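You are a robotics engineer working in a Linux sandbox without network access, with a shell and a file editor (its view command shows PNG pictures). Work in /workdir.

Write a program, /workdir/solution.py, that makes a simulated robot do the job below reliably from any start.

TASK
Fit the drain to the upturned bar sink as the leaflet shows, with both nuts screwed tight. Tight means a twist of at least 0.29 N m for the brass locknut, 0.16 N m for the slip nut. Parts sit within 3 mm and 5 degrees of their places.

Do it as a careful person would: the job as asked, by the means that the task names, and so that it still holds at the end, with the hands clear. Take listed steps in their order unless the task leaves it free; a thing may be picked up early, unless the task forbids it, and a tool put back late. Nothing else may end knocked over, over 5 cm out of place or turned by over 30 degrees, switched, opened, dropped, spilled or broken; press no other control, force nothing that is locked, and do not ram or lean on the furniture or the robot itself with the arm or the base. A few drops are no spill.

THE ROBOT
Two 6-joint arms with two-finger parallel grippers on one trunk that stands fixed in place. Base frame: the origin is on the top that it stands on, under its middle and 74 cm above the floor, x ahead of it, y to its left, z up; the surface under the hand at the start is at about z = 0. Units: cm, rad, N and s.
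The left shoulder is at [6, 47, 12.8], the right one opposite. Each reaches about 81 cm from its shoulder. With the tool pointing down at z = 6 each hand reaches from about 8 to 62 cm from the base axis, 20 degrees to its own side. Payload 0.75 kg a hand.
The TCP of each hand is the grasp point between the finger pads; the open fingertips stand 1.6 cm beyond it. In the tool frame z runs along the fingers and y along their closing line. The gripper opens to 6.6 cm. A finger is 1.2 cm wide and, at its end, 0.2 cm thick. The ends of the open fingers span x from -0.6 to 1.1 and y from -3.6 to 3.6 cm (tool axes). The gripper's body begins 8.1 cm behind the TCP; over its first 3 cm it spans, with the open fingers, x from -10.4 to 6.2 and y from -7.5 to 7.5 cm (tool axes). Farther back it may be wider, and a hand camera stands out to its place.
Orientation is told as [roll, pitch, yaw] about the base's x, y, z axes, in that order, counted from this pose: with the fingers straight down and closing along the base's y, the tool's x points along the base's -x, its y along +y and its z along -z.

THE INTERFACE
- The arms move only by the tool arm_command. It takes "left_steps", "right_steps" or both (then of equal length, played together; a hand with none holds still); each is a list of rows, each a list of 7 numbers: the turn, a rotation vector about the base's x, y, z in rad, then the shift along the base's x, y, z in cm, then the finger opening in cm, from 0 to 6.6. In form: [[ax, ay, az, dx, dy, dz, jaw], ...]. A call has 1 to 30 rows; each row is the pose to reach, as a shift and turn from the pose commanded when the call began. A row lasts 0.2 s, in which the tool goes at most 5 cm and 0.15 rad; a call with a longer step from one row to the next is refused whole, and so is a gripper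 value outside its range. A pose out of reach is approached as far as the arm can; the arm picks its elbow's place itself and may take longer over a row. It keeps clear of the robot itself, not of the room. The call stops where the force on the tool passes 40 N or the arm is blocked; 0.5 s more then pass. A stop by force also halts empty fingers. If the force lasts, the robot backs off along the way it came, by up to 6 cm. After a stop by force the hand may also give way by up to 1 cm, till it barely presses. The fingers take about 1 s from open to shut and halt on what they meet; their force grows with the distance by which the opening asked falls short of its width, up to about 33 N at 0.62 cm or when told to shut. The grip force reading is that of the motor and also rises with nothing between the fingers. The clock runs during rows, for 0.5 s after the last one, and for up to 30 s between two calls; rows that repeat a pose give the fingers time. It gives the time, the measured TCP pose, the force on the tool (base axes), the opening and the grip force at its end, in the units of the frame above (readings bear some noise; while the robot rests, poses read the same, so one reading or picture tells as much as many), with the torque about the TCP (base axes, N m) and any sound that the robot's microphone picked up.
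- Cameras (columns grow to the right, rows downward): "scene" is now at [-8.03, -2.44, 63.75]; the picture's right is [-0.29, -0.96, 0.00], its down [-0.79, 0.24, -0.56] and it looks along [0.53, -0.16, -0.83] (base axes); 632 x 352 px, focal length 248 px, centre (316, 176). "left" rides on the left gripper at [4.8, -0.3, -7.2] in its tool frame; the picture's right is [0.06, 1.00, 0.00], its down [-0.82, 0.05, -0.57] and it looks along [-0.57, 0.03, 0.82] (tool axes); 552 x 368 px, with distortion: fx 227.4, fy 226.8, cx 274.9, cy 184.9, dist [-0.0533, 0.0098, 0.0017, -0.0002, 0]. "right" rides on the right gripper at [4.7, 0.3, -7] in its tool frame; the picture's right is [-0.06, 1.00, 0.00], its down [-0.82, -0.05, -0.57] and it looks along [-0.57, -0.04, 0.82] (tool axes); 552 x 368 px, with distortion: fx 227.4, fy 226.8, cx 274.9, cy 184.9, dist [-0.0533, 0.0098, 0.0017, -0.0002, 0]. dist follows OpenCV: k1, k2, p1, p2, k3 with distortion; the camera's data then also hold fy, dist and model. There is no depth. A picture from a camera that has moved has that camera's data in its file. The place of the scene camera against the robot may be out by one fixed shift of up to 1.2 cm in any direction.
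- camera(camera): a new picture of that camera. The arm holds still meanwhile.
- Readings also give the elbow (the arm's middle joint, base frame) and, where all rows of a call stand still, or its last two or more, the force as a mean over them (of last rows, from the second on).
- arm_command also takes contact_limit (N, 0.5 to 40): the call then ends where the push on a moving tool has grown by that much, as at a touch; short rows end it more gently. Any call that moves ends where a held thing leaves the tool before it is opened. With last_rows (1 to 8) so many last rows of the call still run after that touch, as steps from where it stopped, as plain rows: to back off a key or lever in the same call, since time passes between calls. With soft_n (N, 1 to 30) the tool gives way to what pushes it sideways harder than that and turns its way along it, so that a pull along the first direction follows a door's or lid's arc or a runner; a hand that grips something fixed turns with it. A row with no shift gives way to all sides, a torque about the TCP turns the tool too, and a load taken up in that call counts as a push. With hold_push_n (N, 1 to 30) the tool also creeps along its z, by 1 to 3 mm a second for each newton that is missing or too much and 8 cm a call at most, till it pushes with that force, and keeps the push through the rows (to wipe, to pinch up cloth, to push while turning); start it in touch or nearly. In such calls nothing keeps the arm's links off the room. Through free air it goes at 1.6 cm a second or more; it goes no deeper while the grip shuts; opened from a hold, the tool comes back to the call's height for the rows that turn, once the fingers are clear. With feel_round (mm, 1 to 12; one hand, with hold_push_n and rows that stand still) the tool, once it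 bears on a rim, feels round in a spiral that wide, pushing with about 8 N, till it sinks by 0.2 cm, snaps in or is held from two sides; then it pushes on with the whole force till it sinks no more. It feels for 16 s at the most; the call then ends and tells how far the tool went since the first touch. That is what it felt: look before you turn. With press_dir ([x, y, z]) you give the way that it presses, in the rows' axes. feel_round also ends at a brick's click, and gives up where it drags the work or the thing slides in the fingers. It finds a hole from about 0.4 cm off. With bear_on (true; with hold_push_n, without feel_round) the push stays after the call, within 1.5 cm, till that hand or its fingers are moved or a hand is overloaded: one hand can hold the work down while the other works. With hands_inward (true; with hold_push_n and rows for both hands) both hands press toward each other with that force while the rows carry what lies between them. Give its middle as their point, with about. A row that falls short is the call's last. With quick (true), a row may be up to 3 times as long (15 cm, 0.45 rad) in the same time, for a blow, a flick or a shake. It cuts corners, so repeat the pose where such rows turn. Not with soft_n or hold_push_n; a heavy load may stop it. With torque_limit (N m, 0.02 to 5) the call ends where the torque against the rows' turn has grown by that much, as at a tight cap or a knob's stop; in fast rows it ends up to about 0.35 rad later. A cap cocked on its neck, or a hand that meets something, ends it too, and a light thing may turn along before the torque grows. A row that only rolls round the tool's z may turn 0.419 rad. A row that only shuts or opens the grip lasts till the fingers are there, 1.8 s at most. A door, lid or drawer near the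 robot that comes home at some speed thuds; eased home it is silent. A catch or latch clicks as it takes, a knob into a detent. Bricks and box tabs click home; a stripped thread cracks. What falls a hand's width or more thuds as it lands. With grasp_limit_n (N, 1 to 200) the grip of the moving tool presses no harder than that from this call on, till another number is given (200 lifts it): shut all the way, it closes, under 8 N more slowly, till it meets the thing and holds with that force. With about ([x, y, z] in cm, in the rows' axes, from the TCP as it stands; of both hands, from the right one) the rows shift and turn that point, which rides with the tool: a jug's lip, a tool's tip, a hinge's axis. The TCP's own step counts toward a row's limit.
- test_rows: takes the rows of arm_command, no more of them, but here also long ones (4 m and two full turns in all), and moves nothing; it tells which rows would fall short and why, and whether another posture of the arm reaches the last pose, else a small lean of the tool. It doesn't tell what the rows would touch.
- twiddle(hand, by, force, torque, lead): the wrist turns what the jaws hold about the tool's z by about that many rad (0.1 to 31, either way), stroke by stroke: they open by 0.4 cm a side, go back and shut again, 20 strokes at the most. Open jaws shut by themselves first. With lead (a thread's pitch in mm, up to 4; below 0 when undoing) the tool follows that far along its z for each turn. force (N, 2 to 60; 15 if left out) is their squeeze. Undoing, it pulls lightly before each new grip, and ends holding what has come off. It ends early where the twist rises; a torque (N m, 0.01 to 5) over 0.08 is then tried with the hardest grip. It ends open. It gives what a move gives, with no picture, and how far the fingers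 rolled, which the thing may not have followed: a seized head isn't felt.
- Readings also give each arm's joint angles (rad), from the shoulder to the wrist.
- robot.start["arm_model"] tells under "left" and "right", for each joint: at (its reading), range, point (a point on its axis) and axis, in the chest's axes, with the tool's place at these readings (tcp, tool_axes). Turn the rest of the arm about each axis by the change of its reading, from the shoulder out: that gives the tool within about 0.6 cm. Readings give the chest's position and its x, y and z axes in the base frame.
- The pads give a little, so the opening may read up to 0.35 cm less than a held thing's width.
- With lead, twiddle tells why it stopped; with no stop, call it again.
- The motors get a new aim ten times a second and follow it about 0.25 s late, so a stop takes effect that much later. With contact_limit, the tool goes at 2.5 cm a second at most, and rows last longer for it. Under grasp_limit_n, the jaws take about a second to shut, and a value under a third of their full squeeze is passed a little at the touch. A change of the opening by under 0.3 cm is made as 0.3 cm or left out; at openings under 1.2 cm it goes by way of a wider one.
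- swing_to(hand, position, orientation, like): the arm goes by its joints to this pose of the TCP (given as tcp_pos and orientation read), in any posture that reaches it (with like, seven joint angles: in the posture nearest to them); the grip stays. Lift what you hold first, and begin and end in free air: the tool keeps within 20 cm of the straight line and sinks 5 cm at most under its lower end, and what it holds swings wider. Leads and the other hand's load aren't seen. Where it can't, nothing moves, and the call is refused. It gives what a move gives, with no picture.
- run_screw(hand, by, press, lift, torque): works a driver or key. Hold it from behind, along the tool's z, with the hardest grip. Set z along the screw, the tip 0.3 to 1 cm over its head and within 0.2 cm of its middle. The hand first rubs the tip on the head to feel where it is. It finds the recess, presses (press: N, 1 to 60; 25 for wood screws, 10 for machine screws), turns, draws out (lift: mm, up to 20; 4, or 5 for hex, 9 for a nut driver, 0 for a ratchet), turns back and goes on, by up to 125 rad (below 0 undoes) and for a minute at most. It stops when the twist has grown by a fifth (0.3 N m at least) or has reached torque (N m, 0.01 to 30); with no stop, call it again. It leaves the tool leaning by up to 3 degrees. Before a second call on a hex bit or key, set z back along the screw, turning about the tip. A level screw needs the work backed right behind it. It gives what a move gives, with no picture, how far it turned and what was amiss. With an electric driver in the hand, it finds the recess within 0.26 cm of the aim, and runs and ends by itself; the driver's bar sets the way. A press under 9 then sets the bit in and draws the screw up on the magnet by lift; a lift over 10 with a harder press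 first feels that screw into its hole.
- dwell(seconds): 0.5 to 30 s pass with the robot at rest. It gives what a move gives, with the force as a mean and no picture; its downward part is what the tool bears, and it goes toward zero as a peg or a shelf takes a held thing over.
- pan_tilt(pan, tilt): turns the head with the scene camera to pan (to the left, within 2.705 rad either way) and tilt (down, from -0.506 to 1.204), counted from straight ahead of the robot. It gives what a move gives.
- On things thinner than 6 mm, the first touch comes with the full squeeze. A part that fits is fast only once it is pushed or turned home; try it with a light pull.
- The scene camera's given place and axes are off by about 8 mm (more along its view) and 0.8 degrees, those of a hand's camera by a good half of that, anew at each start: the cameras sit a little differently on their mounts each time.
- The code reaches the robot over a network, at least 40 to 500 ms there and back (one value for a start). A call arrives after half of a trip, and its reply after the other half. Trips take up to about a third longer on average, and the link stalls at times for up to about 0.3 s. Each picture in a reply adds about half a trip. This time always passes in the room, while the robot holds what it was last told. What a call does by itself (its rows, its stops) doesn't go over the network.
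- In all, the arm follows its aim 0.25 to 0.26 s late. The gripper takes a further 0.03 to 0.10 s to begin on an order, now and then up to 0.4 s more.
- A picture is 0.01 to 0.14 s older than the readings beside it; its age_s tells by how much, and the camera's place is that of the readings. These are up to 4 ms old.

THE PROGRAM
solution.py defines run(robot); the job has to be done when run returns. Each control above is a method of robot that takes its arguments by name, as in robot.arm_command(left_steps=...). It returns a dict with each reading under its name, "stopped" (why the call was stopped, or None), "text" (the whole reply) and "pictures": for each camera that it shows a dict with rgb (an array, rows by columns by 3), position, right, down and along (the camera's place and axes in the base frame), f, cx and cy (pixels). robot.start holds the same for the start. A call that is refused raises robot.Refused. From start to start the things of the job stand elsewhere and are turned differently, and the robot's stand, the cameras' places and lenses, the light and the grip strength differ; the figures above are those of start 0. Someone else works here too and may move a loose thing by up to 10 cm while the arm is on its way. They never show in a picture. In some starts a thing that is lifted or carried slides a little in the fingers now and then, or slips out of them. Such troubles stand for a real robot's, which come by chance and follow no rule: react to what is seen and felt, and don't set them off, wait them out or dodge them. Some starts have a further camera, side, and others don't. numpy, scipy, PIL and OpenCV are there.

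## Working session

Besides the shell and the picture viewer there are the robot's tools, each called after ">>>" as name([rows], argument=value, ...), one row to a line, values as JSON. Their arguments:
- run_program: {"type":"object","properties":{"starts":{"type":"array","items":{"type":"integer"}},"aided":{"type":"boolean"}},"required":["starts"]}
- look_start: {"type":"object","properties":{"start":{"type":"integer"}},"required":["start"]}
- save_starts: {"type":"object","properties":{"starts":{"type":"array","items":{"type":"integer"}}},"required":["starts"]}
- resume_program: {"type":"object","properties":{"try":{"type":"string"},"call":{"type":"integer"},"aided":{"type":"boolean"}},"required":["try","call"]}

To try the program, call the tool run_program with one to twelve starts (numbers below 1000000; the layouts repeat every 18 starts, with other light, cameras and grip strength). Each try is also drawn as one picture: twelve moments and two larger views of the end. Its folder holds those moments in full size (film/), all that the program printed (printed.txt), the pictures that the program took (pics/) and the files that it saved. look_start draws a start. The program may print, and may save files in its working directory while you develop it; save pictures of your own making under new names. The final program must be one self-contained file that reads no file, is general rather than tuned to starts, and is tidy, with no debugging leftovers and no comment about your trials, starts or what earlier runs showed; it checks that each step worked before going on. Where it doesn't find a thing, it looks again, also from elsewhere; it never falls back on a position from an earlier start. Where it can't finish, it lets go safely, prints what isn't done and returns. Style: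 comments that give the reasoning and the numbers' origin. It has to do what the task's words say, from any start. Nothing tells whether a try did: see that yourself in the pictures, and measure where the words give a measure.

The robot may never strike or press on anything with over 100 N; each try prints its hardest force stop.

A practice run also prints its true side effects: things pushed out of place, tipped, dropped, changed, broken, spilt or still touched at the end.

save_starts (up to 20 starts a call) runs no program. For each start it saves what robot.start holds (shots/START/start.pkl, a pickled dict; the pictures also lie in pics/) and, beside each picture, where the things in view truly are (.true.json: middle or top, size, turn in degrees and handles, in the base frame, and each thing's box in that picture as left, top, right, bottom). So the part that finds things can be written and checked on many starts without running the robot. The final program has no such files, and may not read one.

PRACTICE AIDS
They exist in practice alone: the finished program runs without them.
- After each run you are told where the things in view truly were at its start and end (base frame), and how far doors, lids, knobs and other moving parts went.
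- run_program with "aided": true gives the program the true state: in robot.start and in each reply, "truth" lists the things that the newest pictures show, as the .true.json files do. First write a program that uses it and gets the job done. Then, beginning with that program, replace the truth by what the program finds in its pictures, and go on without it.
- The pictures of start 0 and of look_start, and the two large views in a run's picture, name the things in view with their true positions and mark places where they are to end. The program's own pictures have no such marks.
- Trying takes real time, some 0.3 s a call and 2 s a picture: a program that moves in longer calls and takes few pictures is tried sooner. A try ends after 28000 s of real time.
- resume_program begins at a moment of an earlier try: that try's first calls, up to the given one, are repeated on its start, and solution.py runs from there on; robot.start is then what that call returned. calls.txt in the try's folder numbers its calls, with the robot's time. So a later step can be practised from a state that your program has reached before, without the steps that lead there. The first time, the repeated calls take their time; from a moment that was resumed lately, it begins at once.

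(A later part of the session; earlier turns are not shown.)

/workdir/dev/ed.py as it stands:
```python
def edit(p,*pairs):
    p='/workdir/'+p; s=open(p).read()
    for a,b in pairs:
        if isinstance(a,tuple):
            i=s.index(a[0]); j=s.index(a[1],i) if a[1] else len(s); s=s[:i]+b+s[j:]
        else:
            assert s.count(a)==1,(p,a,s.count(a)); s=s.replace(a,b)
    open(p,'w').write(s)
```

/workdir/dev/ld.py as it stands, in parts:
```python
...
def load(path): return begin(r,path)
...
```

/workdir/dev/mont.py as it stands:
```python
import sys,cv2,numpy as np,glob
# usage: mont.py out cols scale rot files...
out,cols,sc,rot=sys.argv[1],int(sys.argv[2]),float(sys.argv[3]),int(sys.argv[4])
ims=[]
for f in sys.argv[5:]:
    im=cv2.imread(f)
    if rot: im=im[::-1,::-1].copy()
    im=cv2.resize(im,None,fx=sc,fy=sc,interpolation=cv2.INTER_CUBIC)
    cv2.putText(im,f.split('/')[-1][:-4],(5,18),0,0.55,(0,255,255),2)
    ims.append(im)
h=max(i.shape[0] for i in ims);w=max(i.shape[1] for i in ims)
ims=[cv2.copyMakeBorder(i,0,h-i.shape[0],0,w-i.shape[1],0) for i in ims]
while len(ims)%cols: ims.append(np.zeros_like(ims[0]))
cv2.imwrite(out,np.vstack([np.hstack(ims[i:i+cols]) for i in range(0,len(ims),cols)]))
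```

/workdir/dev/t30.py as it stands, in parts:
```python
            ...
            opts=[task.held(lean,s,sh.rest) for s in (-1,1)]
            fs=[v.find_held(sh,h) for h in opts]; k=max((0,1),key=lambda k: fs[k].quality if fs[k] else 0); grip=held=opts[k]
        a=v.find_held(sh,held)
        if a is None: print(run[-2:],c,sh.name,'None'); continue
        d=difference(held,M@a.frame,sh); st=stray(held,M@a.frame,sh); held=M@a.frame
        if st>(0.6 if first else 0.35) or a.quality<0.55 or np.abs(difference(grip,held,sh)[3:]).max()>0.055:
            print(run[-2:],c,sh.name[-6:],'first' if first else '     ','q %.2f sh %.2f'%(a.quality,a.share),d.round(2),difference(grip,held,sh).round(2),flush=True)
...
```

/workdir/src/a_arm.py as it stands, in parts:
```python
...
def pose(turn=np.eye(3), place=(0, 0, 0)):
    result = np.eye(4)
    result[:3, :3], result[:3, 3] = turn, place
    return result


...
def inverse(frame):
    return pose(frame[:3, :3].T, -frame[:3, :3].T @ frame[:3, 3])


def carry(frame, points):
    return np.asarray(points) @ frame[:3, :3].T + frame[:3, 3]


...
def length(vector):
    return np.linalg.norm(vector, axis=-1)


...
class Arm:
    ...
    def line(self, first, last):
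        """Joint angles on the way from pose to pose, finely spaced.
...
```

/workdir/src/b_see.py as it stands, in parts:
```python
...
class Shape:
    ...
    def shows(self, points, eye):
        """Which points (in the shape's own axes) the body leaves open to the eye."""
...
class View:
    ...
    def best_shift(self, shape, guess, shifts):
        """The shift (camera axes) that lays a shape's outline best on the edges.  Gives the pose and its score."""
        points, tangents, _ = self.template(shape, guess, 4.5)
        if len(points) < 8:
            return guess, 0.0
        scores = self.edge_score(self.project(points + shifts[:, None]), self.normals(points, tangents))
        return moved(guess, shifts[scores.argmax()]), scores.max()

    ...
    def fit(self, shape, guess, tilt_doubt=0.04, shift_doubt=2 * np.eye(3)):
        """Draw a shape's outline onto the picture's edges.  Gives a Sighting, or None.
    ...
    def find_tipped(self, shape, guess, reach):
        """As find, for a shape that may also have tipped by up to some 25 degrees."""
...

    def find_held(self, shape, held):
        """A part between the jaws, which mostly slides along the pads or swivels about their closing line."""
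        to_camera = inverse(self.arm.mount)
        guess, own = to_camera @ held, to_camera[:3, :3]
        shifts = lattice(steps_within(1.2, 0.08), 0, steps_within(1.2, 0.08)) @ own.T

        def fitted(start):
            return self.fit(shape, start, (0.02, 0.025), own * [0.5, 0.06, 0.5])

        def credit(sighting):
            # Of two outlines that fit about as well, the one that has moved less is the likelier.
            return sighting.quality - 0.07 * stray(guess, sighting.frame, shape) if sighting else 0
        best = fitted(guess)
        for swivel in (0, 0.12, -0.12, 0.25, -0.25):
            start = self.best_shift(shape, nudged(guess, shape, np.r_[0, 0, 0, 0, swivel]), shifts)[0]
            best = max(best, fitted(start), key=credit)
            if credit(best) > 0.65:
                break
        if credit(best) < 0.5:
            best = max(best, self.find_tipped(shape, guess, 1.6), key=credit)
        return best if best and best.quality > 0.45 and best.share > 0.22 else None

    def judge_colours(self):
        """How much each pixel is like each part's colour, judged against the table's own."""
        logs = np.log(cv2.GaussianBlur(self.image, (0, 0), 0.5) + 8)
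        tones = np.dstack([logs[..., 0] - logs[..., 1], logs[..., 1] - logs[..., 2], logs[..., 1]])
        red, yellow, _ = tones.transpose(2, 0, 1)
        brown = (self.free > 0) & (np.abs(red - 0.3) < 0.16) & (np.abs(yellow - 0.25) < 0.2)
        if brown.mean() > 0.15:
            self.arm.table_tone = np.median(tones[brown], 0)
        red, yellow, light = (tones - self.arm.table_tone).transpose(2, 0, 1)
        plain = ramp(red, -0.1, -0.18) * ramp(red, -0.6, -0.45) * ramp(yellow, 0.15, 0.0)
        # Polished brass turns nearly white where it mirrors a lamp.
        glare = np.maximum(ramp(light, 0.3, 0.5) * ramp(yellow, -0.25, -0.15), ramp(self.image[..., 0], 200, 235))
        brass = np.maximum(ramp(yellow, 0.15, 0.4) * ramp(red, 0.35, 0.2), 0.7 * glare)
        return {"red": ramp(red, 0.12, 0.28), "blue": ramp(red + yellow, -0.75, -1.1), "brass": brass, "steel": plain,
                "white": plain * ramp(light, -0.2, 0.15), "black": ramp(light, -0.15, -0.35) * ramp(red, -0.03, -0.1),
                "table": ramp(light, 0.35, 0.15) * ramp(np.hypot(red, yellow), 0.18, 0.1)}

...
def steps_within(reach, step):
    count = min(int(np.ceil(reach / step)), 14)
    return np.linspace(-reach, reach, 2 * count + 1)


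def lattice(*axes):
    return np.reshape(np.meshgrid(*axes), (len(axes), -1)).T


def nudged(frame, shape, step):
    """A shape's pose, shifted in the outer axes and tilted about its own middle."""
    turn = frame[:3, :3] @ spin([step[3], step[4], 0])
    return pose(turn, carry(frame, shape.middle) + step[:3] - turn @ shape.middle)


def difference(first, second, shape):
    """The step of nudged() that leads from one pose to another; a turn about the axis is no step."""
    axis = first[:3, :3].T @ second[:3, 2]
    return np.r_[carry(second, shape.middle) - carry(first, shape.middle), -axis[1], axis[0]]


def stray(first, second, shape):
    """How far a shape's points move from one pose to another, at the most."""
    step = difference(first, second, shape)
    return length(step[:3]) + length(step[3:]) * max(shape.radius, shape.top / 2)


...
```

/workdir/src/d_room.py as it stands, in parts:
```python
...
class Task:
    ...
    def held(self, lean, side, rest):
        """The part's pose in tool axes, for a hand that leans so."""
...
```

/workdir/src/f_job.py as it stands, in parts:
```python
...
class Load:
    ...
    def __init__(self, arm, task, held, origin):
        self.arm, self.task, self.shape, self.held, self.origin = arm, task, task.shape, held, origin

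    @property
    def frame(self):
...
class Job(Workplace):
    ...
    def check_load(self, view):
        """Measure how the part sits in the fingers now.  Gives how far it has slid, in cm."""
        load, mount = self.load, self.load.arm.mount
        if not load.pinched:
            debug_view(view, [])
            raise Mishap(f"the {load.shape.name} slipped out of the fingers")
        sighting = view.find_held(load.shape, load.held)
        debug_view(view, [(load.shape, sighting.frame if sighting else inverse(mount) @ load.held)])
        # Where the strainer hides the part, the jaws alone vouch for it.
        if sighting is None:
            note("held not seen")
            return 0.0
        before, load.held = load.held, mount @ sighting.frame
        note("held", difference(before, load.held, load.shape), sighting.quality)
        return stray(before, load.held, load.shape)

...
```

```bash
cd /workdir; cp -r src tmp/src_ctx_a; sed -i 's/ and best.share > 0.22 else None/ else None/' src/b_see.py; sed -i 's/if st>(0.6 if first else 0.35) or a.quality<0.55/if a.share<0.24 or st>(0.6 if first else 0.35) or a.quality<0.55/' dev/t30.py; (timeout 550 python3 dev/t30.py all 017_start36 017_start48 017_start50 > tmp/o1.txt 2>&1 &  timeout 550 python3 dev/t30.py all 017_start51 016_start26 017_start45 > tmp/o2.txt 2>&1; wait); cat tmp/o1.txt tmp/o2.txt
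```

```text
36 75 gasket first q 0.76 sh 0.23 [ 0.05  0.01  0.07 -0.   -0.02] [ 0.05  0.01  0.07 -0.   -0.02]
36 77 gasket       q 0.73 sh 0.23 [-0.    0.    0.01  0.    0.  ] [ 0.05  0.02  0.08 -0.   -0.01]
36 81 gasket       q 0.71 sh 0.23 [-0. -0.  0.  0.  0.] [ 0.04  0.01  0.09 -0.   -0.01]
36 89 gasket       q 0.72 sh 0.23 [-0. -0.  0.  0. -0.] [ 0.04  0.01  0.09 -0.   -0.01]
36 99 gasket       q 0.75 sh 0.21 [-0.    0.01  0.   -0.    0.  ] [ 0.04  0.02  0.09 -0.   -0.01]
36 112 n ring first q 0.82 sh 0.18 [ 0.17 -0.01 -0.09 -0.01 -0.02] [ 0.17 -0.01 -0.09 -0.01 -0.02]
36 114 n ring       q 0.80 sh 0.18 [ 0.   -0.02  0.02  0.   -0.  ] [ 0.17 -0.03 -0.08 -0.01 -0.03]
36 119 n ring       q 0.80 sh 0.18 [0.01 0.   0.01 0.   0.  ] [ 0.17 -0.03 -0.06 -0.01 -0.02]
36 122 n ring       q 0.86 sh 0.18 [-0.    0.   -0.02 -0.    0.  ] [ 0.17 -0.02 -0.08 -0.01 -0.02]
36 130 n ring       q 0.93 sh 0.16 [-0.01  0.01  0.02  0.    0.  ] [ 0.16 -0.01 -0.06 -0.01 -0.02]
48 76 gasket first q 0.81 sh 0.17 [-0.11  0.05  0.08 -0.01 -0.03] [-0.11  0.05  0.08 -0.01 -0.03]
48 78 gasket       q 0.91 sh 0.16 [-0.01  0.   -0.05 -0.01  0.  ] [-0.11  0.06  0.03 -0.02 -0.03]
48 87 rubber gasket None
48 98 gasket       q 0.77 sh 0.15 [-0.1   0.03 -0.16  0.   -0.08] [-0.21  0.09 -0.13 -0.02 -0.11]
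48 119 n ring first q 0.79 sh 0.16 [ 0.13  0.03  0.02 -0.02 -0.03] [ 0.13  0.03  0.02 -0.02 -0.03]
48 121 n ring       q 0.91 sh 0.16 [-0.01 -0.01  0.   -0.   -0.01] [ 0.12  0.02  0.03 -0.02 -0.03]
48 130 n ring       q 0.91 sh 0.16 [ 0.01  0.   -0.02 -0.    0.  ] [ 0.13  0.02  0.01 -0.02 -0.03]
48 137 friction ring None
50 122 gasket       q 0.69 sh 0.33 [-0.03 -0.01 -0.2   0.04  0.01] [-0.11 -0.   -0.3   0.05 -0.02]
51 73 gasket first q 0.91 sh 0.32 [ 0.26  0.02 -0.32 -0.03 -0.02] [ 0.26  0.02 -0.32 -0.03 -0.02]
51 203 ocknut       q 0.87 sh 0.90 [ 0.15  0.    0.34 -0.    0.04] [ 0.1   0.02  0.32 -0.    0.04]
51 316 washer       q 0.95 sh 0.86 [ 0.06 -0.01  0.28  0.    0.06] [-0.1   0.02  0.18 -0.    0.05]
51 321 washer       q 0.98 sh 0.86 [ 0.02  0.   -0.03  0.    0.01] [-0.08  0.02  0.15 -0.    0.06]
51 324 washer       q 0.97 sh 0.86 [ 0.01 -0.   -0.02 -0.    0.  ] [-0.07  0.02  0.14 -0.    0.06]
51 346 lpiece       q 0.71 sh 0.72 [ 0.34 -0.   -0.17 -0.   -0.09] [ 0.36  0.05 -0.12 -0.   -0.04]
51 353 lpiece       q 0.78 sh 0.80 [-0.28 -0.01  0.11 -0.    0.12] [ 0.06  0.04  0.02 -0.01  0.1 ]
26 178 ocknut       q 0.73 sh 0.91 [-0.2  -0.    0.09  0.01  0.08] [-0.16  0.01  0.16 -0.    0.11]
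26 183 ocknut       q 0.77 sh 0.90 [-0.03 -0.03  0.02  0.02  0.01] [-0.19 -0.01  0.18  0.02  0.11]
26 186 ocknut       q 0.78 sh 0.90 [ 0.   -0.01 -0.    0.01 -0.  ] [-0.18 -0.02  0.18  0.03  0.11]
26 189 ocknut       q 0.71 sh 0.90 [ 0.02 -0.01 -0.01  0.01 -0.01] [-0.16 -0.03  0.16  0.03  0.1 ]
26 198 ocknut       q 0.86 sh 0.73 [ 0.2   0.04 -0.16 -0.04 -0.04] [ 0.04  0.01  0.01 -0.    0.06]
26 200 ocknut       q 0.81 sh 0.73 [-0.25 -0.    0.1  -0.01 -0.07] [-0.2   0.01  0.11 -0.02 -0.01]
45 77 gasket       q 0.75 sh 0.42 [0.04 0.06 0.31 0.01 0.06] [-0.1   0.04  0.07  0.02  0.02]
```

```bash
cd /workdir; python3 dev/mont.py tmp/m.png 2 0.9 0 tmp/held/48_76.jpg tmp/held/48_98.jpg tmp/held/36_112.jpg tmp/held/51_353.jpg; grep -h "plan" runs/017_start48/printed.txt runs/017_start36/printed.txt | head -20
```

```text
  [c63 360s] plan rubber gasket [22.348 22.235  1.583] left 1.34 0.2 -0.175
  [c102 497s] plan friction ring [37.33  22.088  1.619] left 1.493 0.3 -0.0
  [c141 608s] plan pressure cup [ 48.597 -12.098  -0.007] right 0.071 0.0 1.571
  [c182 724s] plan locknut [ 33.978 -27.227  -0.01 ] right 0.129 -0.1 -1.222
  [c297 1055s] plan sealing washer [ 29.04  -36.54    0.015] right 0.0 0.0 0.349
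  [c301 1072s] plan sealing washer [ 22.87  -36.045  -0.   ] right 0.0 0.0 0.524
  [c322 1139s] plan tailpiece [ 37.257 -51.392  -0.001] right 0.263 0.0 1.571
  [c352 1222s] plan slip nut [33.977 41.284  0.008] left 1.19 0.6 -0.698
  [c65 372s] plan rubber gasket [26.608 22.641  1.592] left 1.502 0.3 -0.175
  [c103 551s] plan friction ring [41.61  22.722  1.619] left 1.531 0.3 -0.0
  [c134 655s] plan pressure cup [ 43.531 -35.095  -0.006] right 0.153 0.2 1.047
  [c168 758s] plan locknut [ 29.953 -33.637  -0.009] right 0.029 0.0 0.524
  [c281 1090s] plan sealing washer [ 17.773 -35.641   0.007] right 0.425 -0.2 0.698
  [c307 1171s] plan tailpiece [ 38.85  -48.604   0.005] right 0.12 0.2 -0.0
  [c328 1248s] plan slip nut [34.344 34.02   0.   ] left 1.244 0.6 0.175
```

View /workdir/tmp/m.png

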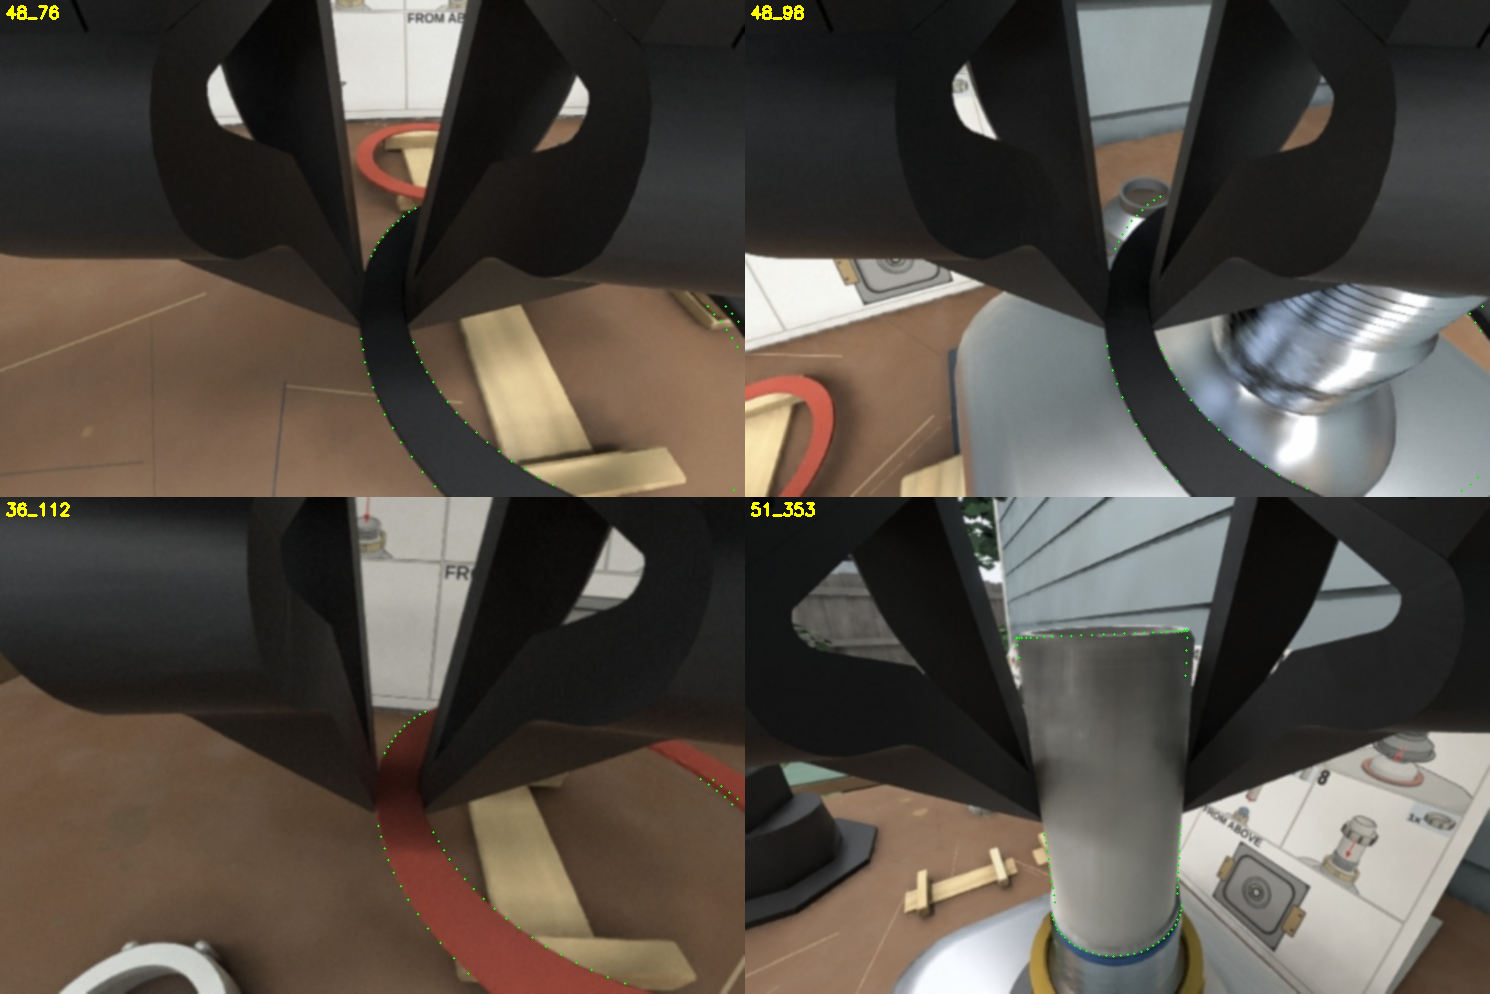

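```bash
cd /workdir; cat > tmp/e.py <<'EOF'
exec(open('/workdir/dev/ed.py').read())
edit('src/f_job.py',
("""        self.arm, self.task, self.shape, self.held, self.origin = arm, task, task.shape, held, origin
""","""        self.arm, self.task, self.shape, self.held, self.origin = arm, task, task.shape, held, origin
        self.gripped_turn = held[:3, :3]
"""),
("""        sighting = view.find_held(load.shape, load.held)
""","""        # Each look starts from the tilt with which the part was gripped, so the fits' errors cannot add up.
        middle = load.shape.middle
        sighting = view.find_held(load.shape, pose(load.gripped_turn, carry(load.held, middle) - load.gripped_turn @ middle))
"""))
edit('src/b_see.py',
("""            # Of two outlines that fit about as well, the one that has moved less is the likelier.
            return sighting.quality - 0.07 * stray(guess, sighting.frame, shape) if sighting else 0
""","""            # Of two outlines that fit about as well, the one that has moved less is the likelier,
            # and the more so the less of it shows.
            return sighting.quality - 0.04 * stray(guess, sighting.frame, shape) / sighting.share if sighting else 0
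"""))
edit('dev/t30.py',
("a=v.find_held(sh,held)","a=v.find_held(sh,pose(grip[:3,:3],carry(held,sh.middle)-grip[:3,:3]@sh.middle))"),
("if a.share<0.24 or st","if st"))
EOF
python3 tmp/e.py; (timeout 570 python3 dev/t30.py all 017_start36 017_start48 017_start50 017_start47 017_start49 019_start61 019_start67 > tmp/o1.txt 2>&1 &  timeout 570 python3 dev/t30.py all 017_start51 016_start26 017_start45 017_start37 017_start38 019_start58 019_start65 > tmp/o2.txt 2>&1; wait); cat tmp/o1.txt tmp/o2.txt
```

```text
48 137 n ring       q 0.64 sh 0.15 [ 0.24 -0.06  0.23  0.01  0.12] [ 0.39 -0.04  0.22 -0.    0.09]
50 122 gasket       q 0.67 sh 0.34 [-0.04 -0.   -0.21  0.04 -0.  ] [-0.11  0.01 -0.3   0.05 -0.03]
Traceback (most recent call last):
  File "/workdir/dev/t30.py", line 5, in <module>
    job=load(run+'/ck_0.pkl')
  File "<string>", line 6, in load
  File "/workdir/dev/hooks.py", line 49, in begin
    job,ROBOT[0].calls=U(open('/workdir/runs/'+path,'rb')).load()
                         ~~~~^^^^^^^^^^^^^^^^^^^^^^^^^^^^
FileNotFoundError: [Errno 2] No such file or directory: '/workdir/runs/017_start47/ck_0.pkl'
51 73 gasket first q 0.91 sh 0.32 [ 0.26  0.02 -0.32 -0.03 -0.02] [ 0.26  0.02 -0.32 -0.03 -0.02]
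51 203 ocknut       q 0.87 sh 0.90 [ 0.15  0.    0.34 -0.    0.04] [ 0.1   0.02  0.32 -0.    0.04]
51 316 washer       q 0.95 sh 0.86 [ 0.06 -0.01  0.28  0.    0.06] [-0.1   0.02  0.18 -0.    0.05]
51 321 washer       q 0.97 sh 0.86 [ 0.02  0.   -0.02  0.    0.01] [-0.08  0.02  0.16 -0.    0.06]
51 324 washer       q 0.96 sh 0.86 [ 0.01 -0.   -0.01 -0.    0.  ] [-0.08  0.02  0.15 -0.    0.06]
51 349 lpiece       q 0.72 sh 0.79 [-0.05 -0.03  0.13  0.01  0.07] [ 0.05 -0.01  0.03  0.02  0.09]
51 353 lpiece       q 0.75 sh 0.80 [ 0.05  0.02 -0.11 -0.01 -0.01] [ 0.11  0.01 -0.07  0.    0.08]
26 178 ocknut       q 0.70 sh 0.93 [-0.08  0.    0.31  0.01 -0.11] [-0.04  0.02  0.37 -0.01 -0.08]
26 183 ocknut       q 0.73 sh 0.91 [ 0.04 -0.   -0.26  0.03  0.03] [ 0.    0.02  0.11  0.02 -0.06]
26 186 ocknut       q 0.74 sh 0.89 [ 0.02 -0.   -0.08  0.02  0.11] [0.02 0.02 0.03 0.04 0.05]
26 200 ocknut       q 0.89 sh 0.74 [-0.23 -0.01  0.05  0.04 -0.01] [-0.21  0.01  0.14 -0.01 -0.06]
37 311 washer       q 0.85 sh 0.88 [ 0.02 -0.   -0.01  0.01 -0.06] [-0.01  0.02 -0.14  0.01 -0.06]
58 350 washer first q 0.98 sh 0.86 [-0.01 -0.01 -0.13  0.07 -0.25] [-0.01 -0.01 -0.13  0.07 -0.25]
58 353 washer       q 0.99 sh 0.86 [ 0.   -0.    0.03 -0.   -0.01] [-0.01 -0.01 -0.11  0.07 -0.26]
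58 357 washer       q 0.67 sh 0.86 [ 0.05 -0.05  0.07 -0.04  0.07] [ 0.05 -0.07 -0.04  0.03 -0.19]
58 362 washer       q 0.70 sh 0.87 [-0.02 -0.02  0.05 -0.01 -0.01] [ 0.03 -0.09  0.01  0.02 -0.19]
65 163 n ring       q 0.80 sh 0.47 [ 0.14  0.    0.53  0.04 -0.  ] [ 0.37  0.03  0.58  0.03 -0.01]
```

```bash
cd /workdir; cat > tmp/e.py <<'EOF'
exec(open('/workdir/dev/ed.py').read())
edit('src/f_job.py',
("""        # Each look starts from the tilt with which the part was gripped, so the fits' errors cannot add up.
        middle = load.shape.middle
        sighting = view.find_held(load.shape, pose(load.gripped_turn, carry(load.held, middle) - load.gripped_turn @ middle))
""","""        sighting = view.find_held(load.shape, load.held, load.gripped_turn)
"""))
edit('src/b_see.py',
("def find_held(self, shape, held):","def find_held(self, shape, held, gripped_turn):"),
("""        guess, own = to_camera @ held, to_camera[:3, :3]
""","""        # Swivels count from the tilt with which it was gripped, so that the fits' errors cannot add up.
        guess = to_camera @ pose(gripped_turn, carry(held, shape.middle) - gripped_turn @ shape.middle)
        own = to_camera[:3, :3]
"""),
("best = fitted(guess)","best = fitted(to_camera @ held)"),
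("if credit(best) > 0.65:","if credit(best) > 0.8:"))
edit('dev/t30.py',
("a=v.find_held(sh,pose(grip[:3,:3],carry(held,sh.middle)-grip[:3,:3]@sh.middle))","a=v.find_held(sh,held,grip[:3,:3])"),
("v.find_held(sh,h) for","v.find_held(sh,h,h[:3,:3]) for"))
EOF
python3 tmp/e.py; ls runs/017_start*/ck_0.pkl | wc -l; (timeout 570 python3 dev/t30.py all 017_start36 017_start48 017_start50  017_start49 019_start61 019_start67 > tmp/o1.txt 2>&1 &  timeout 570 python3 dev/t30.py all 017_start51 016_start26 017_start45 017_start37 017_start38 019_start58 019_start65 > tmp/o2.txt 2>&1; wait); cat tmp/o1.txt tmp/o2.txt
```

```text
11
48 87 rubber gasket None
48 137 n ring       q 0.64 sh 0.15 [ 0.25 -0.06  0.27  0.02  0.12] [ 0.4  -0.04  0.26  0.    0.1 ]
50 122 gasket       q 0.67 sh 0.34 [-0.04  0.   -0.2   0.04 -0.01] [-0.11  0.01 -0.3   0.05 -0.03]
49 82 gasket       q 0.73 sh 0.45 [-0.05 -0.02  0.56 -0.02  0.03] [ 0.04 -0.01  0.36 -0.02 -0.01]
49 113 n ring       q 0.82 sh 0.44 [ 0.04 -0.02  0.26 -0.02 -0.04] [ 0.37 -0.01  0.28 -0.02 -0.04]
49 125 n ring       q 0.81 sh 0.40 [ 0.03  0.01 -0.04 -0.   -0.02] [ 0.4   0.    0.23 -0.02 -0.06]
49 145 re cup       q 0.84 sh 0.80 [ 0.02  0.01  0.44  0.01 -0.01] [-0.    0.02  0.42 -0.   -0.01]
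49 380 slip nut None
61 136 gasket first q 0.75 sh 0.53 [ 0.11  0.09  0.88  0.13 -0.25] [ 0.11  0.09  0.88  0.13 -0.25]
61 138 gasket       q 0.73 sh 0.54 [-0.04  0.    0.01 -0.    0.01] [ 0.07  0.09  0.89  0.12 -0.25]
61 142 gasket       q 0.73 sh 0.54 [-0.01 -0.    0.   -0.    0.  ] [ 0.06  0.09  0.89  0.12 -0.25]
61 148 gasket       q 0.75 sh 0.44 [-0.01 -0.    0.    0.    0.  ] [ 0.05  0.09  0.89  0.13 -0.24]
61 423 slip nut None
67 168 n ring       q 0.87 sh 0.50 [-0.09  0.01  0.64  0.05 -0.  ] [ 0.18  0.05  0.49  0.04 -0.01]
67 374 lpiece first q 0.85 sh 0.72 [0.5  0.03 0.53 0.   0.01] [0.5  0.03 0.53 0.   0.01]
51 73 gasket first q 0.91 sh 0.32 [ 0.26  0.02 -0.32 -0.03 -0.02] [ 0.26  0.02 -0.32 -0.03 -0.02]
51 203 ocknut       q 0.87 sh 0.90 [ 0.15  0.    0.34 -0.    0.04] [ 0.1   0.02  0.32 -0.    0.04]
51 316 washer       q 0.95 sh 0.86 [ 0.06 -0.01  0.28  0.    0.06] [-0.1   0.02  0.18 -0.    0.05]
51 321 washer       q 0.98 sh 0.86 [ 0.02  0.   -0.03  0.    0.01] [-0.08  0.02  0.15 -0.    0.06]
51 324 washer       q 0.96 sh 0.86 [ 0.01 -0.   -0.01 -0.    0.  ] [-0.08  0.02  0.15 -0.    0.06]
51 338 lpiece first q 0.75 sh 0.80 [-0.07  0.03  0.13  0.01  0.08] [-0.07  0.03  0.13  0.01  0.08]
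51 340 lpiece       q 0.77 sh 0.81 [-0.11 -0.02 -0.03 -0.01  0.06] [-0.18  0.01  0.1  -0.    0.15]
51 346 lpiece       q 0.74 sh 0.82 [ 0.21 -0.02 -0.01  0.02 -0.06] [ 0.03 -0.01  0.09  0.02  0.09]
51 349 lpiece       q 0.76 sh 0.79 [ 0.01 -0.01 -0.02  0.01  0.01] [ 0.04 -0.02  0.06  0.02  0.09]
51 353 lpiece       q 0.76 sh 0.78 [ 0.06  0.03 -0.12 -0.02 -0.02] [ 0.1   0.01 -0.06  0.    0.08]
26 175 ocknut first q 0.77 sh 0.90 [ 0.04  0.01  0.11 -0.01 -0.09] [ 0.04  0.01  0.11 -0.01 -0.09]
26 178 ocknut       q 0.70 sh 0.93 [-0.07  0.    0.26  0.    0.01] [-0.04  0.02  0.37 -0.01 -0.08]
26 183 ocknut       q 0.73 sh 0.91 [ 0.04  0.   -0.26  0.03  0.03] [ 0.    0.02  0.11  0.02 -0.06]
26 186 ocknut       q 0.76 sh 0.91 [ 0.01 -0.   -0.01 -0.01 -0.03] [ 0.01  0.02  0.1   0.   -0.08]
26 189 ocknut       q 0.72 sh 0.91 [ 0.    0.   -0.    0.02  0.01] [ 0.02  0.02  0.1   0.02 -0.07]
26 200 ocknut       q 0.89 sh 0.74 [-0.23 -0.01  0.05  0.04 -0.01] [-0.21  0.01  0.14 -0.01 -0.06]
37 311 washer       q 0.85 sh 0.88 [ 0.02 -0.   -0.01  0.01 -0.06] [-0.01  0.02 -0.14  0.01 -0.06]
58 142 gasket       q 0.65 sh 0.47 [-0.07 -0.04  0.11  0.01  0.04] [-0.08 -0.05 -0.1   0.01 -0.01]
58 350 washer first q 0.98 sh 0.86 [-0.01 -0.01 -0.13  0.07 -0.25] [-0.01 -0.01 -0.13  0.07 -0.25]
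58 353 washer       q 0.98 sh 0.86 [ 0.   -0.    0.03  0.01 -0.01] [-0.01 -0.01 -0.1   0.08 -0.26]
58 357 washer       q 0.94 sh 0.86 [ 0.01  0.   -0.01  0.    0.  ] [-0.   -0.01 -0.11  0.08 -0.26]
58 362 washer       q 0.93 sh 0.86 [ 0. -0. -0. -0.  0.] [ 0.   -0.01 -0.12  0.08 -0.25]
65 163 n ring       q 0.80 sh 0.47 [ 0.14  0.    0.53  0.04 -0.  ] [ 0.37  0.03  0.58  0.03 -0.01]
```

```bash
cd /workdir; cat > tmp/e.py <<'EOF'
exec(open('/workdir/dev/ed.py').read())
edit('src/b_see.py',
(("    def find_held(","    def judge_colours"),
'''    def find_held(self, shape, held, gripped_turn):
        """A part between the jaws, which mostly slides along the pads, and seldom swivels about their closing line."""
        to_camera = inverse(self.arm.mount)
        # Swivels count from the tilt with which it was gripped, so that the fits' errors cannot add up.
        guess = to_camera @ pose(gripped_turn, carry(held, shape.middle) - gripped_turn @ shape.middle)
        shifts = lattice(steps_within(1.2, 0.08), 0, steps_within(1.2, 0.08)) @ to_camera[:3, :3].T

        def fitted(start, tilt_doubt):
            return self.fit(shape, start, tilt_doubt, to_camera[:3, :3] * [0.5, 0.06, 0.5])

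        def credit(sighting):
            # Of two outlines that fit about as well, the one that has moved less is the likelier.
            if sighting is None:
                return 0
            step = difference(guess, sighting.frame, shape)
            return sighting.quality - 0.07 * length(step[:3]) - min(length(step[3:]), 0.15)
        best = max(fitted(guess, 0.008), fitted(to_camera @ held, 0.015), key=credit)
        for swivel in (0, 0.12, -0.12, 0.25, -0.25):
            start = self.best_shift(shape, nudged(guess, shape, np.r_[0, 0, 0, 0, swivel]), shifts)[0]
            best = max(best, fitted(start, 0.025 if swivel else 0.008), key=credit)
            if credit(best) > 0.7:
                break
        if credit(best) < 0.45:
            best = max(best, self.find_tipped(shape, guess, 1.6), key=credit)
        return best if best and best.quality > 0.45 else None

'''))
EOF
python3 tmp/e.py; (timeout 570 python3 dev/t30.py all 017_start36 017_start48 017_start50  017_start49 019_start61 019_start67 > tmp/o1.txt 2>&1 &  timeout 570 python3 dev/t30.py all 017_start51 016_start26 017_start45 017_start37 017_start38 019_start58 019_start65 > tmp/o2.txt 2>&1; wait); cat tmp/o1.txt tmp/o2.txt
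```

```text
48 137 n ring       q 0.64 sh 0.15 [ 0.27 -0.07  0.24  0.02  0.13] [ 0.4  -0.04  0.24  0.    0.1 ]
50 122 gasket       q 0.66 sh 0.34 [-0.05  0.01 -0.19  0.05 -0.02] [-0.11  0.   -0.3   0.05 -0.03]
49 82 gasket       q 0.75 sh 0.45 [-0.06 -0.02  0.62 -0.01  0.04] [ 0.03 -0.01  0.41 -0.01  0.  ]
49 113 n ring       q 0.75 sh 0.44 [ 0.08 -0.01  0.19 -0.01 -0.07] [ 0.4   0.    0.21 -0.01 -0.07]
49 117 n ring       q 0.79 sh 0.44 [-0.01 -0.    0.04 -0.01  0.02] [ 0.39 -0.    0.25 -0.02 -0.06]
49 145 re cup       q 0.84 sh 0.80 [ 0.02  0.01  0.44  0.01 -0.01] [-0.    0.02  0.42 -0.   -0.01]
49 380 slip nut None
61 80 gasket first q 0.65 sh 0.45 [ 0.3   0.02 -0.23  0.02 -0.04] [ 0.3   0.02 -0.23  0.02 -0.04]
61 136 gasket first q 0.75 sh 0.53 [ 0.11  0.09  0.88  0.13 -0.25] [ 0.11  0.09  0.88  0.13 -0.25]
61 138 gasket       q 0.74 sh 0.54 [-0.04  0.    0.01 -0.    0.01] [ 0.07  0.09  0.89  0.13 -0.25]
61 142 gasket       q 0.73 sh 0.54 [-0.01 -0.    0.   -0.    0.  ] [ 0.06  0.09  0.89  0.12 -0.25]
61 148 gasket       q 0.75 sh 0.44 [-0.01 -0.    0.    0.    0.  ] [ 0.05  0.09  0.89  0.13 -0.24]
61 423 slip nut None
67 168 n ring       q 0.79 sh 0.53 [-0.11 -0.01  0.74  0.03  0.  ] [ 0.16  0.03  0.59  0.02 -0.  ]
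67 238 ocknut       q 0.76 sh 0.87 [ 0.01 -0.    0.06  0.03  0.03] [ 0.02  0.02 -0.06  0.02  0.06]
67 374 lpiece first q 0.85 sh 0.72 [0.5  0.03 0.52 0.   0.01] [0.5  0.03 0.52 0.   0.01]
51 203 ocknut       q 0.89 sh 0.90 [ 0.14  0.    0.35 -0.    0.03] [ 0.09  0.02  0.33 -0.    0.03]
51 316 washer       q 0.94 sh 0.86 [ 0.03 -0.01  0.34  0.    0.05] [-0.13  0.02  0.24 -0.    0.04]
51 321 washer       q 0.97 sh 0.86 [ 0.05  0.   -0.08  0.    0.02] [-0.08  0.02  0.16 -0.    0.06]
51 324 washer       q 0.96 sh 0.86 [ 0.01 -0.   -0.02 -0.    0.  ] [-0.07  0.02  0.14 -0.    0.06]
51 353 lpiece       q 0.82 sh 0.79 [-0.15  0.   -0.13  0.    0.07] [ 0.1   0.02 -0.06  0.01  0.08]
26 186 ocknut       q 0.75 sh 0.91 [-0.01  0.    0.06 -0.05 -0.13] [ 0.01  0.02  0.1   0.   -0.08]
26 189 ocknut       q 0.73 sh 0.91 [0.   0.   0.   0.01 0.01] [ 0.02  0.02  0.1   0.02 -0.08]
26 198 ocknut       q 0.93 sh 0.75 [ 0.   -0.01 -0.01 -0.04  0.  ] [ 0.02  0.01  0.09 -0.02 -0.07]
26 200 ocknut       q 0.82 sh 0.74 [-0.22 -0.01  0.02  0.02  0.06] [-0.2   0.01  0.11 -0.   -0.01]
37 311 washer       q 0.84 sh 0.88 [ 0.02 -0.   -0.02  0.01 -0.05] [-0.01  0.02 -0.15  0.01 -0.06]
58 350 washer first q 0.98 sh 0.86 [-0.01 -0.01 -0.13  0.07 -0.25] [-0.01 -0.01 -0.13  0.07 -0.25]
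58 353 washer       q 0.98 sh 0.86 [ 0.   -0.    0.03  0.   -0.01] [-0.01 -0.01 -0.11  0.08 -0.26]
58 357 washer       q 0.94 sh 0.86 [ 0.    0.   -0.01  0.    0.  ] [-0.   -0.01 -0.11  0.08 -0.26]
58 362 washer       q 0.93 sh 0.86 [ 0. -0. -0.  0.  0.] [ 0.   -0.01 -0.11  0.08 -0.26]
65 163 n ring       q 0.72 sh 0.48 [ 0.11 -0.03  0.62  0.02 -0.  ] [ 0.35 -0.    0.67  0.02 -0.  ]
```

```bash
cd /workdir; cat dev/r3.py; cat runs/019_start58/printed.txt; grep -n "truth\|MISHAP" runs/019_start58/log.txt | head -40
```

```text
def truth(job,arm,names):
    job.look(arm,learn=False)
    for n in names: note('TRUTH',ROBOT[0].truth.get(n))
def drop(job,task,shift,height):
    persist(job.pick,task); L=job.load; arm=L.arm
    tool=moved(arm.tool,L.origin[:3,3]+shift+Z*height-L.frame[:3,3]); arm.nudge(tool); arm.settle(tool,goes=2)
    arm.set_jaw(task.opening+0.0); job.lose(); arm.go(moved(arm.tool,Z*6)); job.look(arm,learn=False); note('DROPPED',task.shape.name,shift,height)
def knock(job,shape,az):
    m=job.world.things[shape]; arm=min(job.arms,key=lambda a: length(a.shoulder-m.place)); way=spin(Z*az)@X
    t=pose(heading(bearing(arm,m.place),0.1),m.place-way*4+Z*8.3); arm.jaw=0.0
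    job.travel(arm,moved(t,Z*5)); arm.go(t,stride=1.5); arm.go(moved(t,way*6.5),stride=1.0); arm.go(moved(t,way*6.5+Z*8)); arm.jaw=OPEN
    job.last_seen[shape]=m.place.copy(); job.world.remove(shape); job.robot.dwell(seconds=4); note('KNOCKED')
def run(robot):
    job=begin(robot); rng=np.random.default_rng(int(abs(robot.start['left_tcp_pos'][0])*1000))
    job.prepare(); report(job); save(job,'0')
    try:
        knock(job,TAILPIECE,rng.uniform(0,6.28)); persist(job.hunt,TAILPIECE,job.last_seen[TAILPIECE])
        drop(job,TASKS[0],np.array([rng.uniform(-1,1),rng.choice([-1,1])*2.5,0]),3)
        drop(job,TASKS[1],np.array([rng.uniform(-1,1),rng.uniform(-1,1),0]),4)
        drop(job,TASKS[4],np.array([rng.uniform(-1,1),rng.uniform(-1,1),0]),4)
    except Trouble as t: note('SABOTAGE FAILED',t)
    job.picks.clear(); save(job,'sab')
    work(job)
ALL DONE
22:      truth c67 flanged tailpiece [34.5, -32.8, 4.0] 0
27:      truth c84 rubber gasket [21.7, 32.7, 5.9] 0
29:      truth c86 rubber gasket [21.9, 30.1, 4.7] 0
30:      truth c87 rubber gasket [22.0, 29.9, 1.8] 0
34:      truth c101 friction ring [36.7, 32.6, 5.5] 1
36:      truth c103 friction ring [36.6, 31.6, 5.8] 1
37:      truth c106 friction ring [36.3, 31.4, 1.7] 0
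41:      truth c122 sealing washer [21.2, -28.8, 5.2] 0
43:      truth c124 sealing washer [21.8, -29.5, 4.9] 0
44:      truth c126 sealing washer [20.7, -29.8, 0.8] 0
50:      truth c139 rubber gasket [21.9, 30.1, 5.8] 1
52:      truth c141 rubber gasket [27.6, 5.2, 22.6] 1
55:      truth c144 rubber gasket [27.5, 4.8, 20.3] 1
59:      truth c154 rubber gasket [27.5, 5.0, 19.2] 1
61:      truth c155 rubber gasket [27.4, 4.9, 18.4] 1
63:      truth c156 rubber gasket [27.4, 4.9, 17.5] 1
68:      truth c159 rubber gasket [27.5, 5.0, 11.4] 0
74:      truth c170 friction ring [36.0, 31.5, 5.6] 2
76:      truth c172 friction ring [27.8, 5.0, 22.3] 1
79:      truth c176 friction ring [27.4, 5.0, 20.8] 0
82:      truth c178 friction ring [27.4, 5.0, 19.9] 0
84:      truth c179 friction ring [27.5, 5.0, 19.1] 0
87:      truth c181 friction ring [27.5, 5.0, 17.3] 0
92:      truth c184 friction ring [27.5, 5.0, 11.7] 0
97:      truth c196 pressure cup [44.7, -20.1, 5.9] 1
99:      truth c198 pressure cup [20.3, 7.6, 24.8] 0
102:      truth c200 pressure cup [27.6, 5.1, 23.9] 1
103:      truth c201 pressure cup [27.5, 5.0, 23.1] 1
107:      truth c211 pressure cup [27.5, 5.1, 21.6] 1
109:      truth c212 pressure cup [27.4, 5.0, 20.8] 0
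112:      truth c214 pressure cup [27.4, 5.1, 19.4] 0
114:      truth c215 pressure cup [27.4, 5.0, 18.5] 0
117:      truth c217 pressure cup [27.3, 5.0, 17.2] 0
119:      truth c218 pressure cup [27.4, 5.0, 16.0] 0
122:      truth c220 pressure cup [27.4, 5.0, 14.6] 0
130:      truth c232 brass locknut [4.0, -10.5, 3.9] 1
132:      truth c234 brass locknut [31.0, -43.0, 32.1] 24
133:      truth c235 brass locknut [22.8, 6.9, 22.7] 0
136:      truth c237 brass locknut [27.6, 5.0, 22.4] 0
137:      truth c238 brass locknut [27.6, 5.0, 21.1] 0
```

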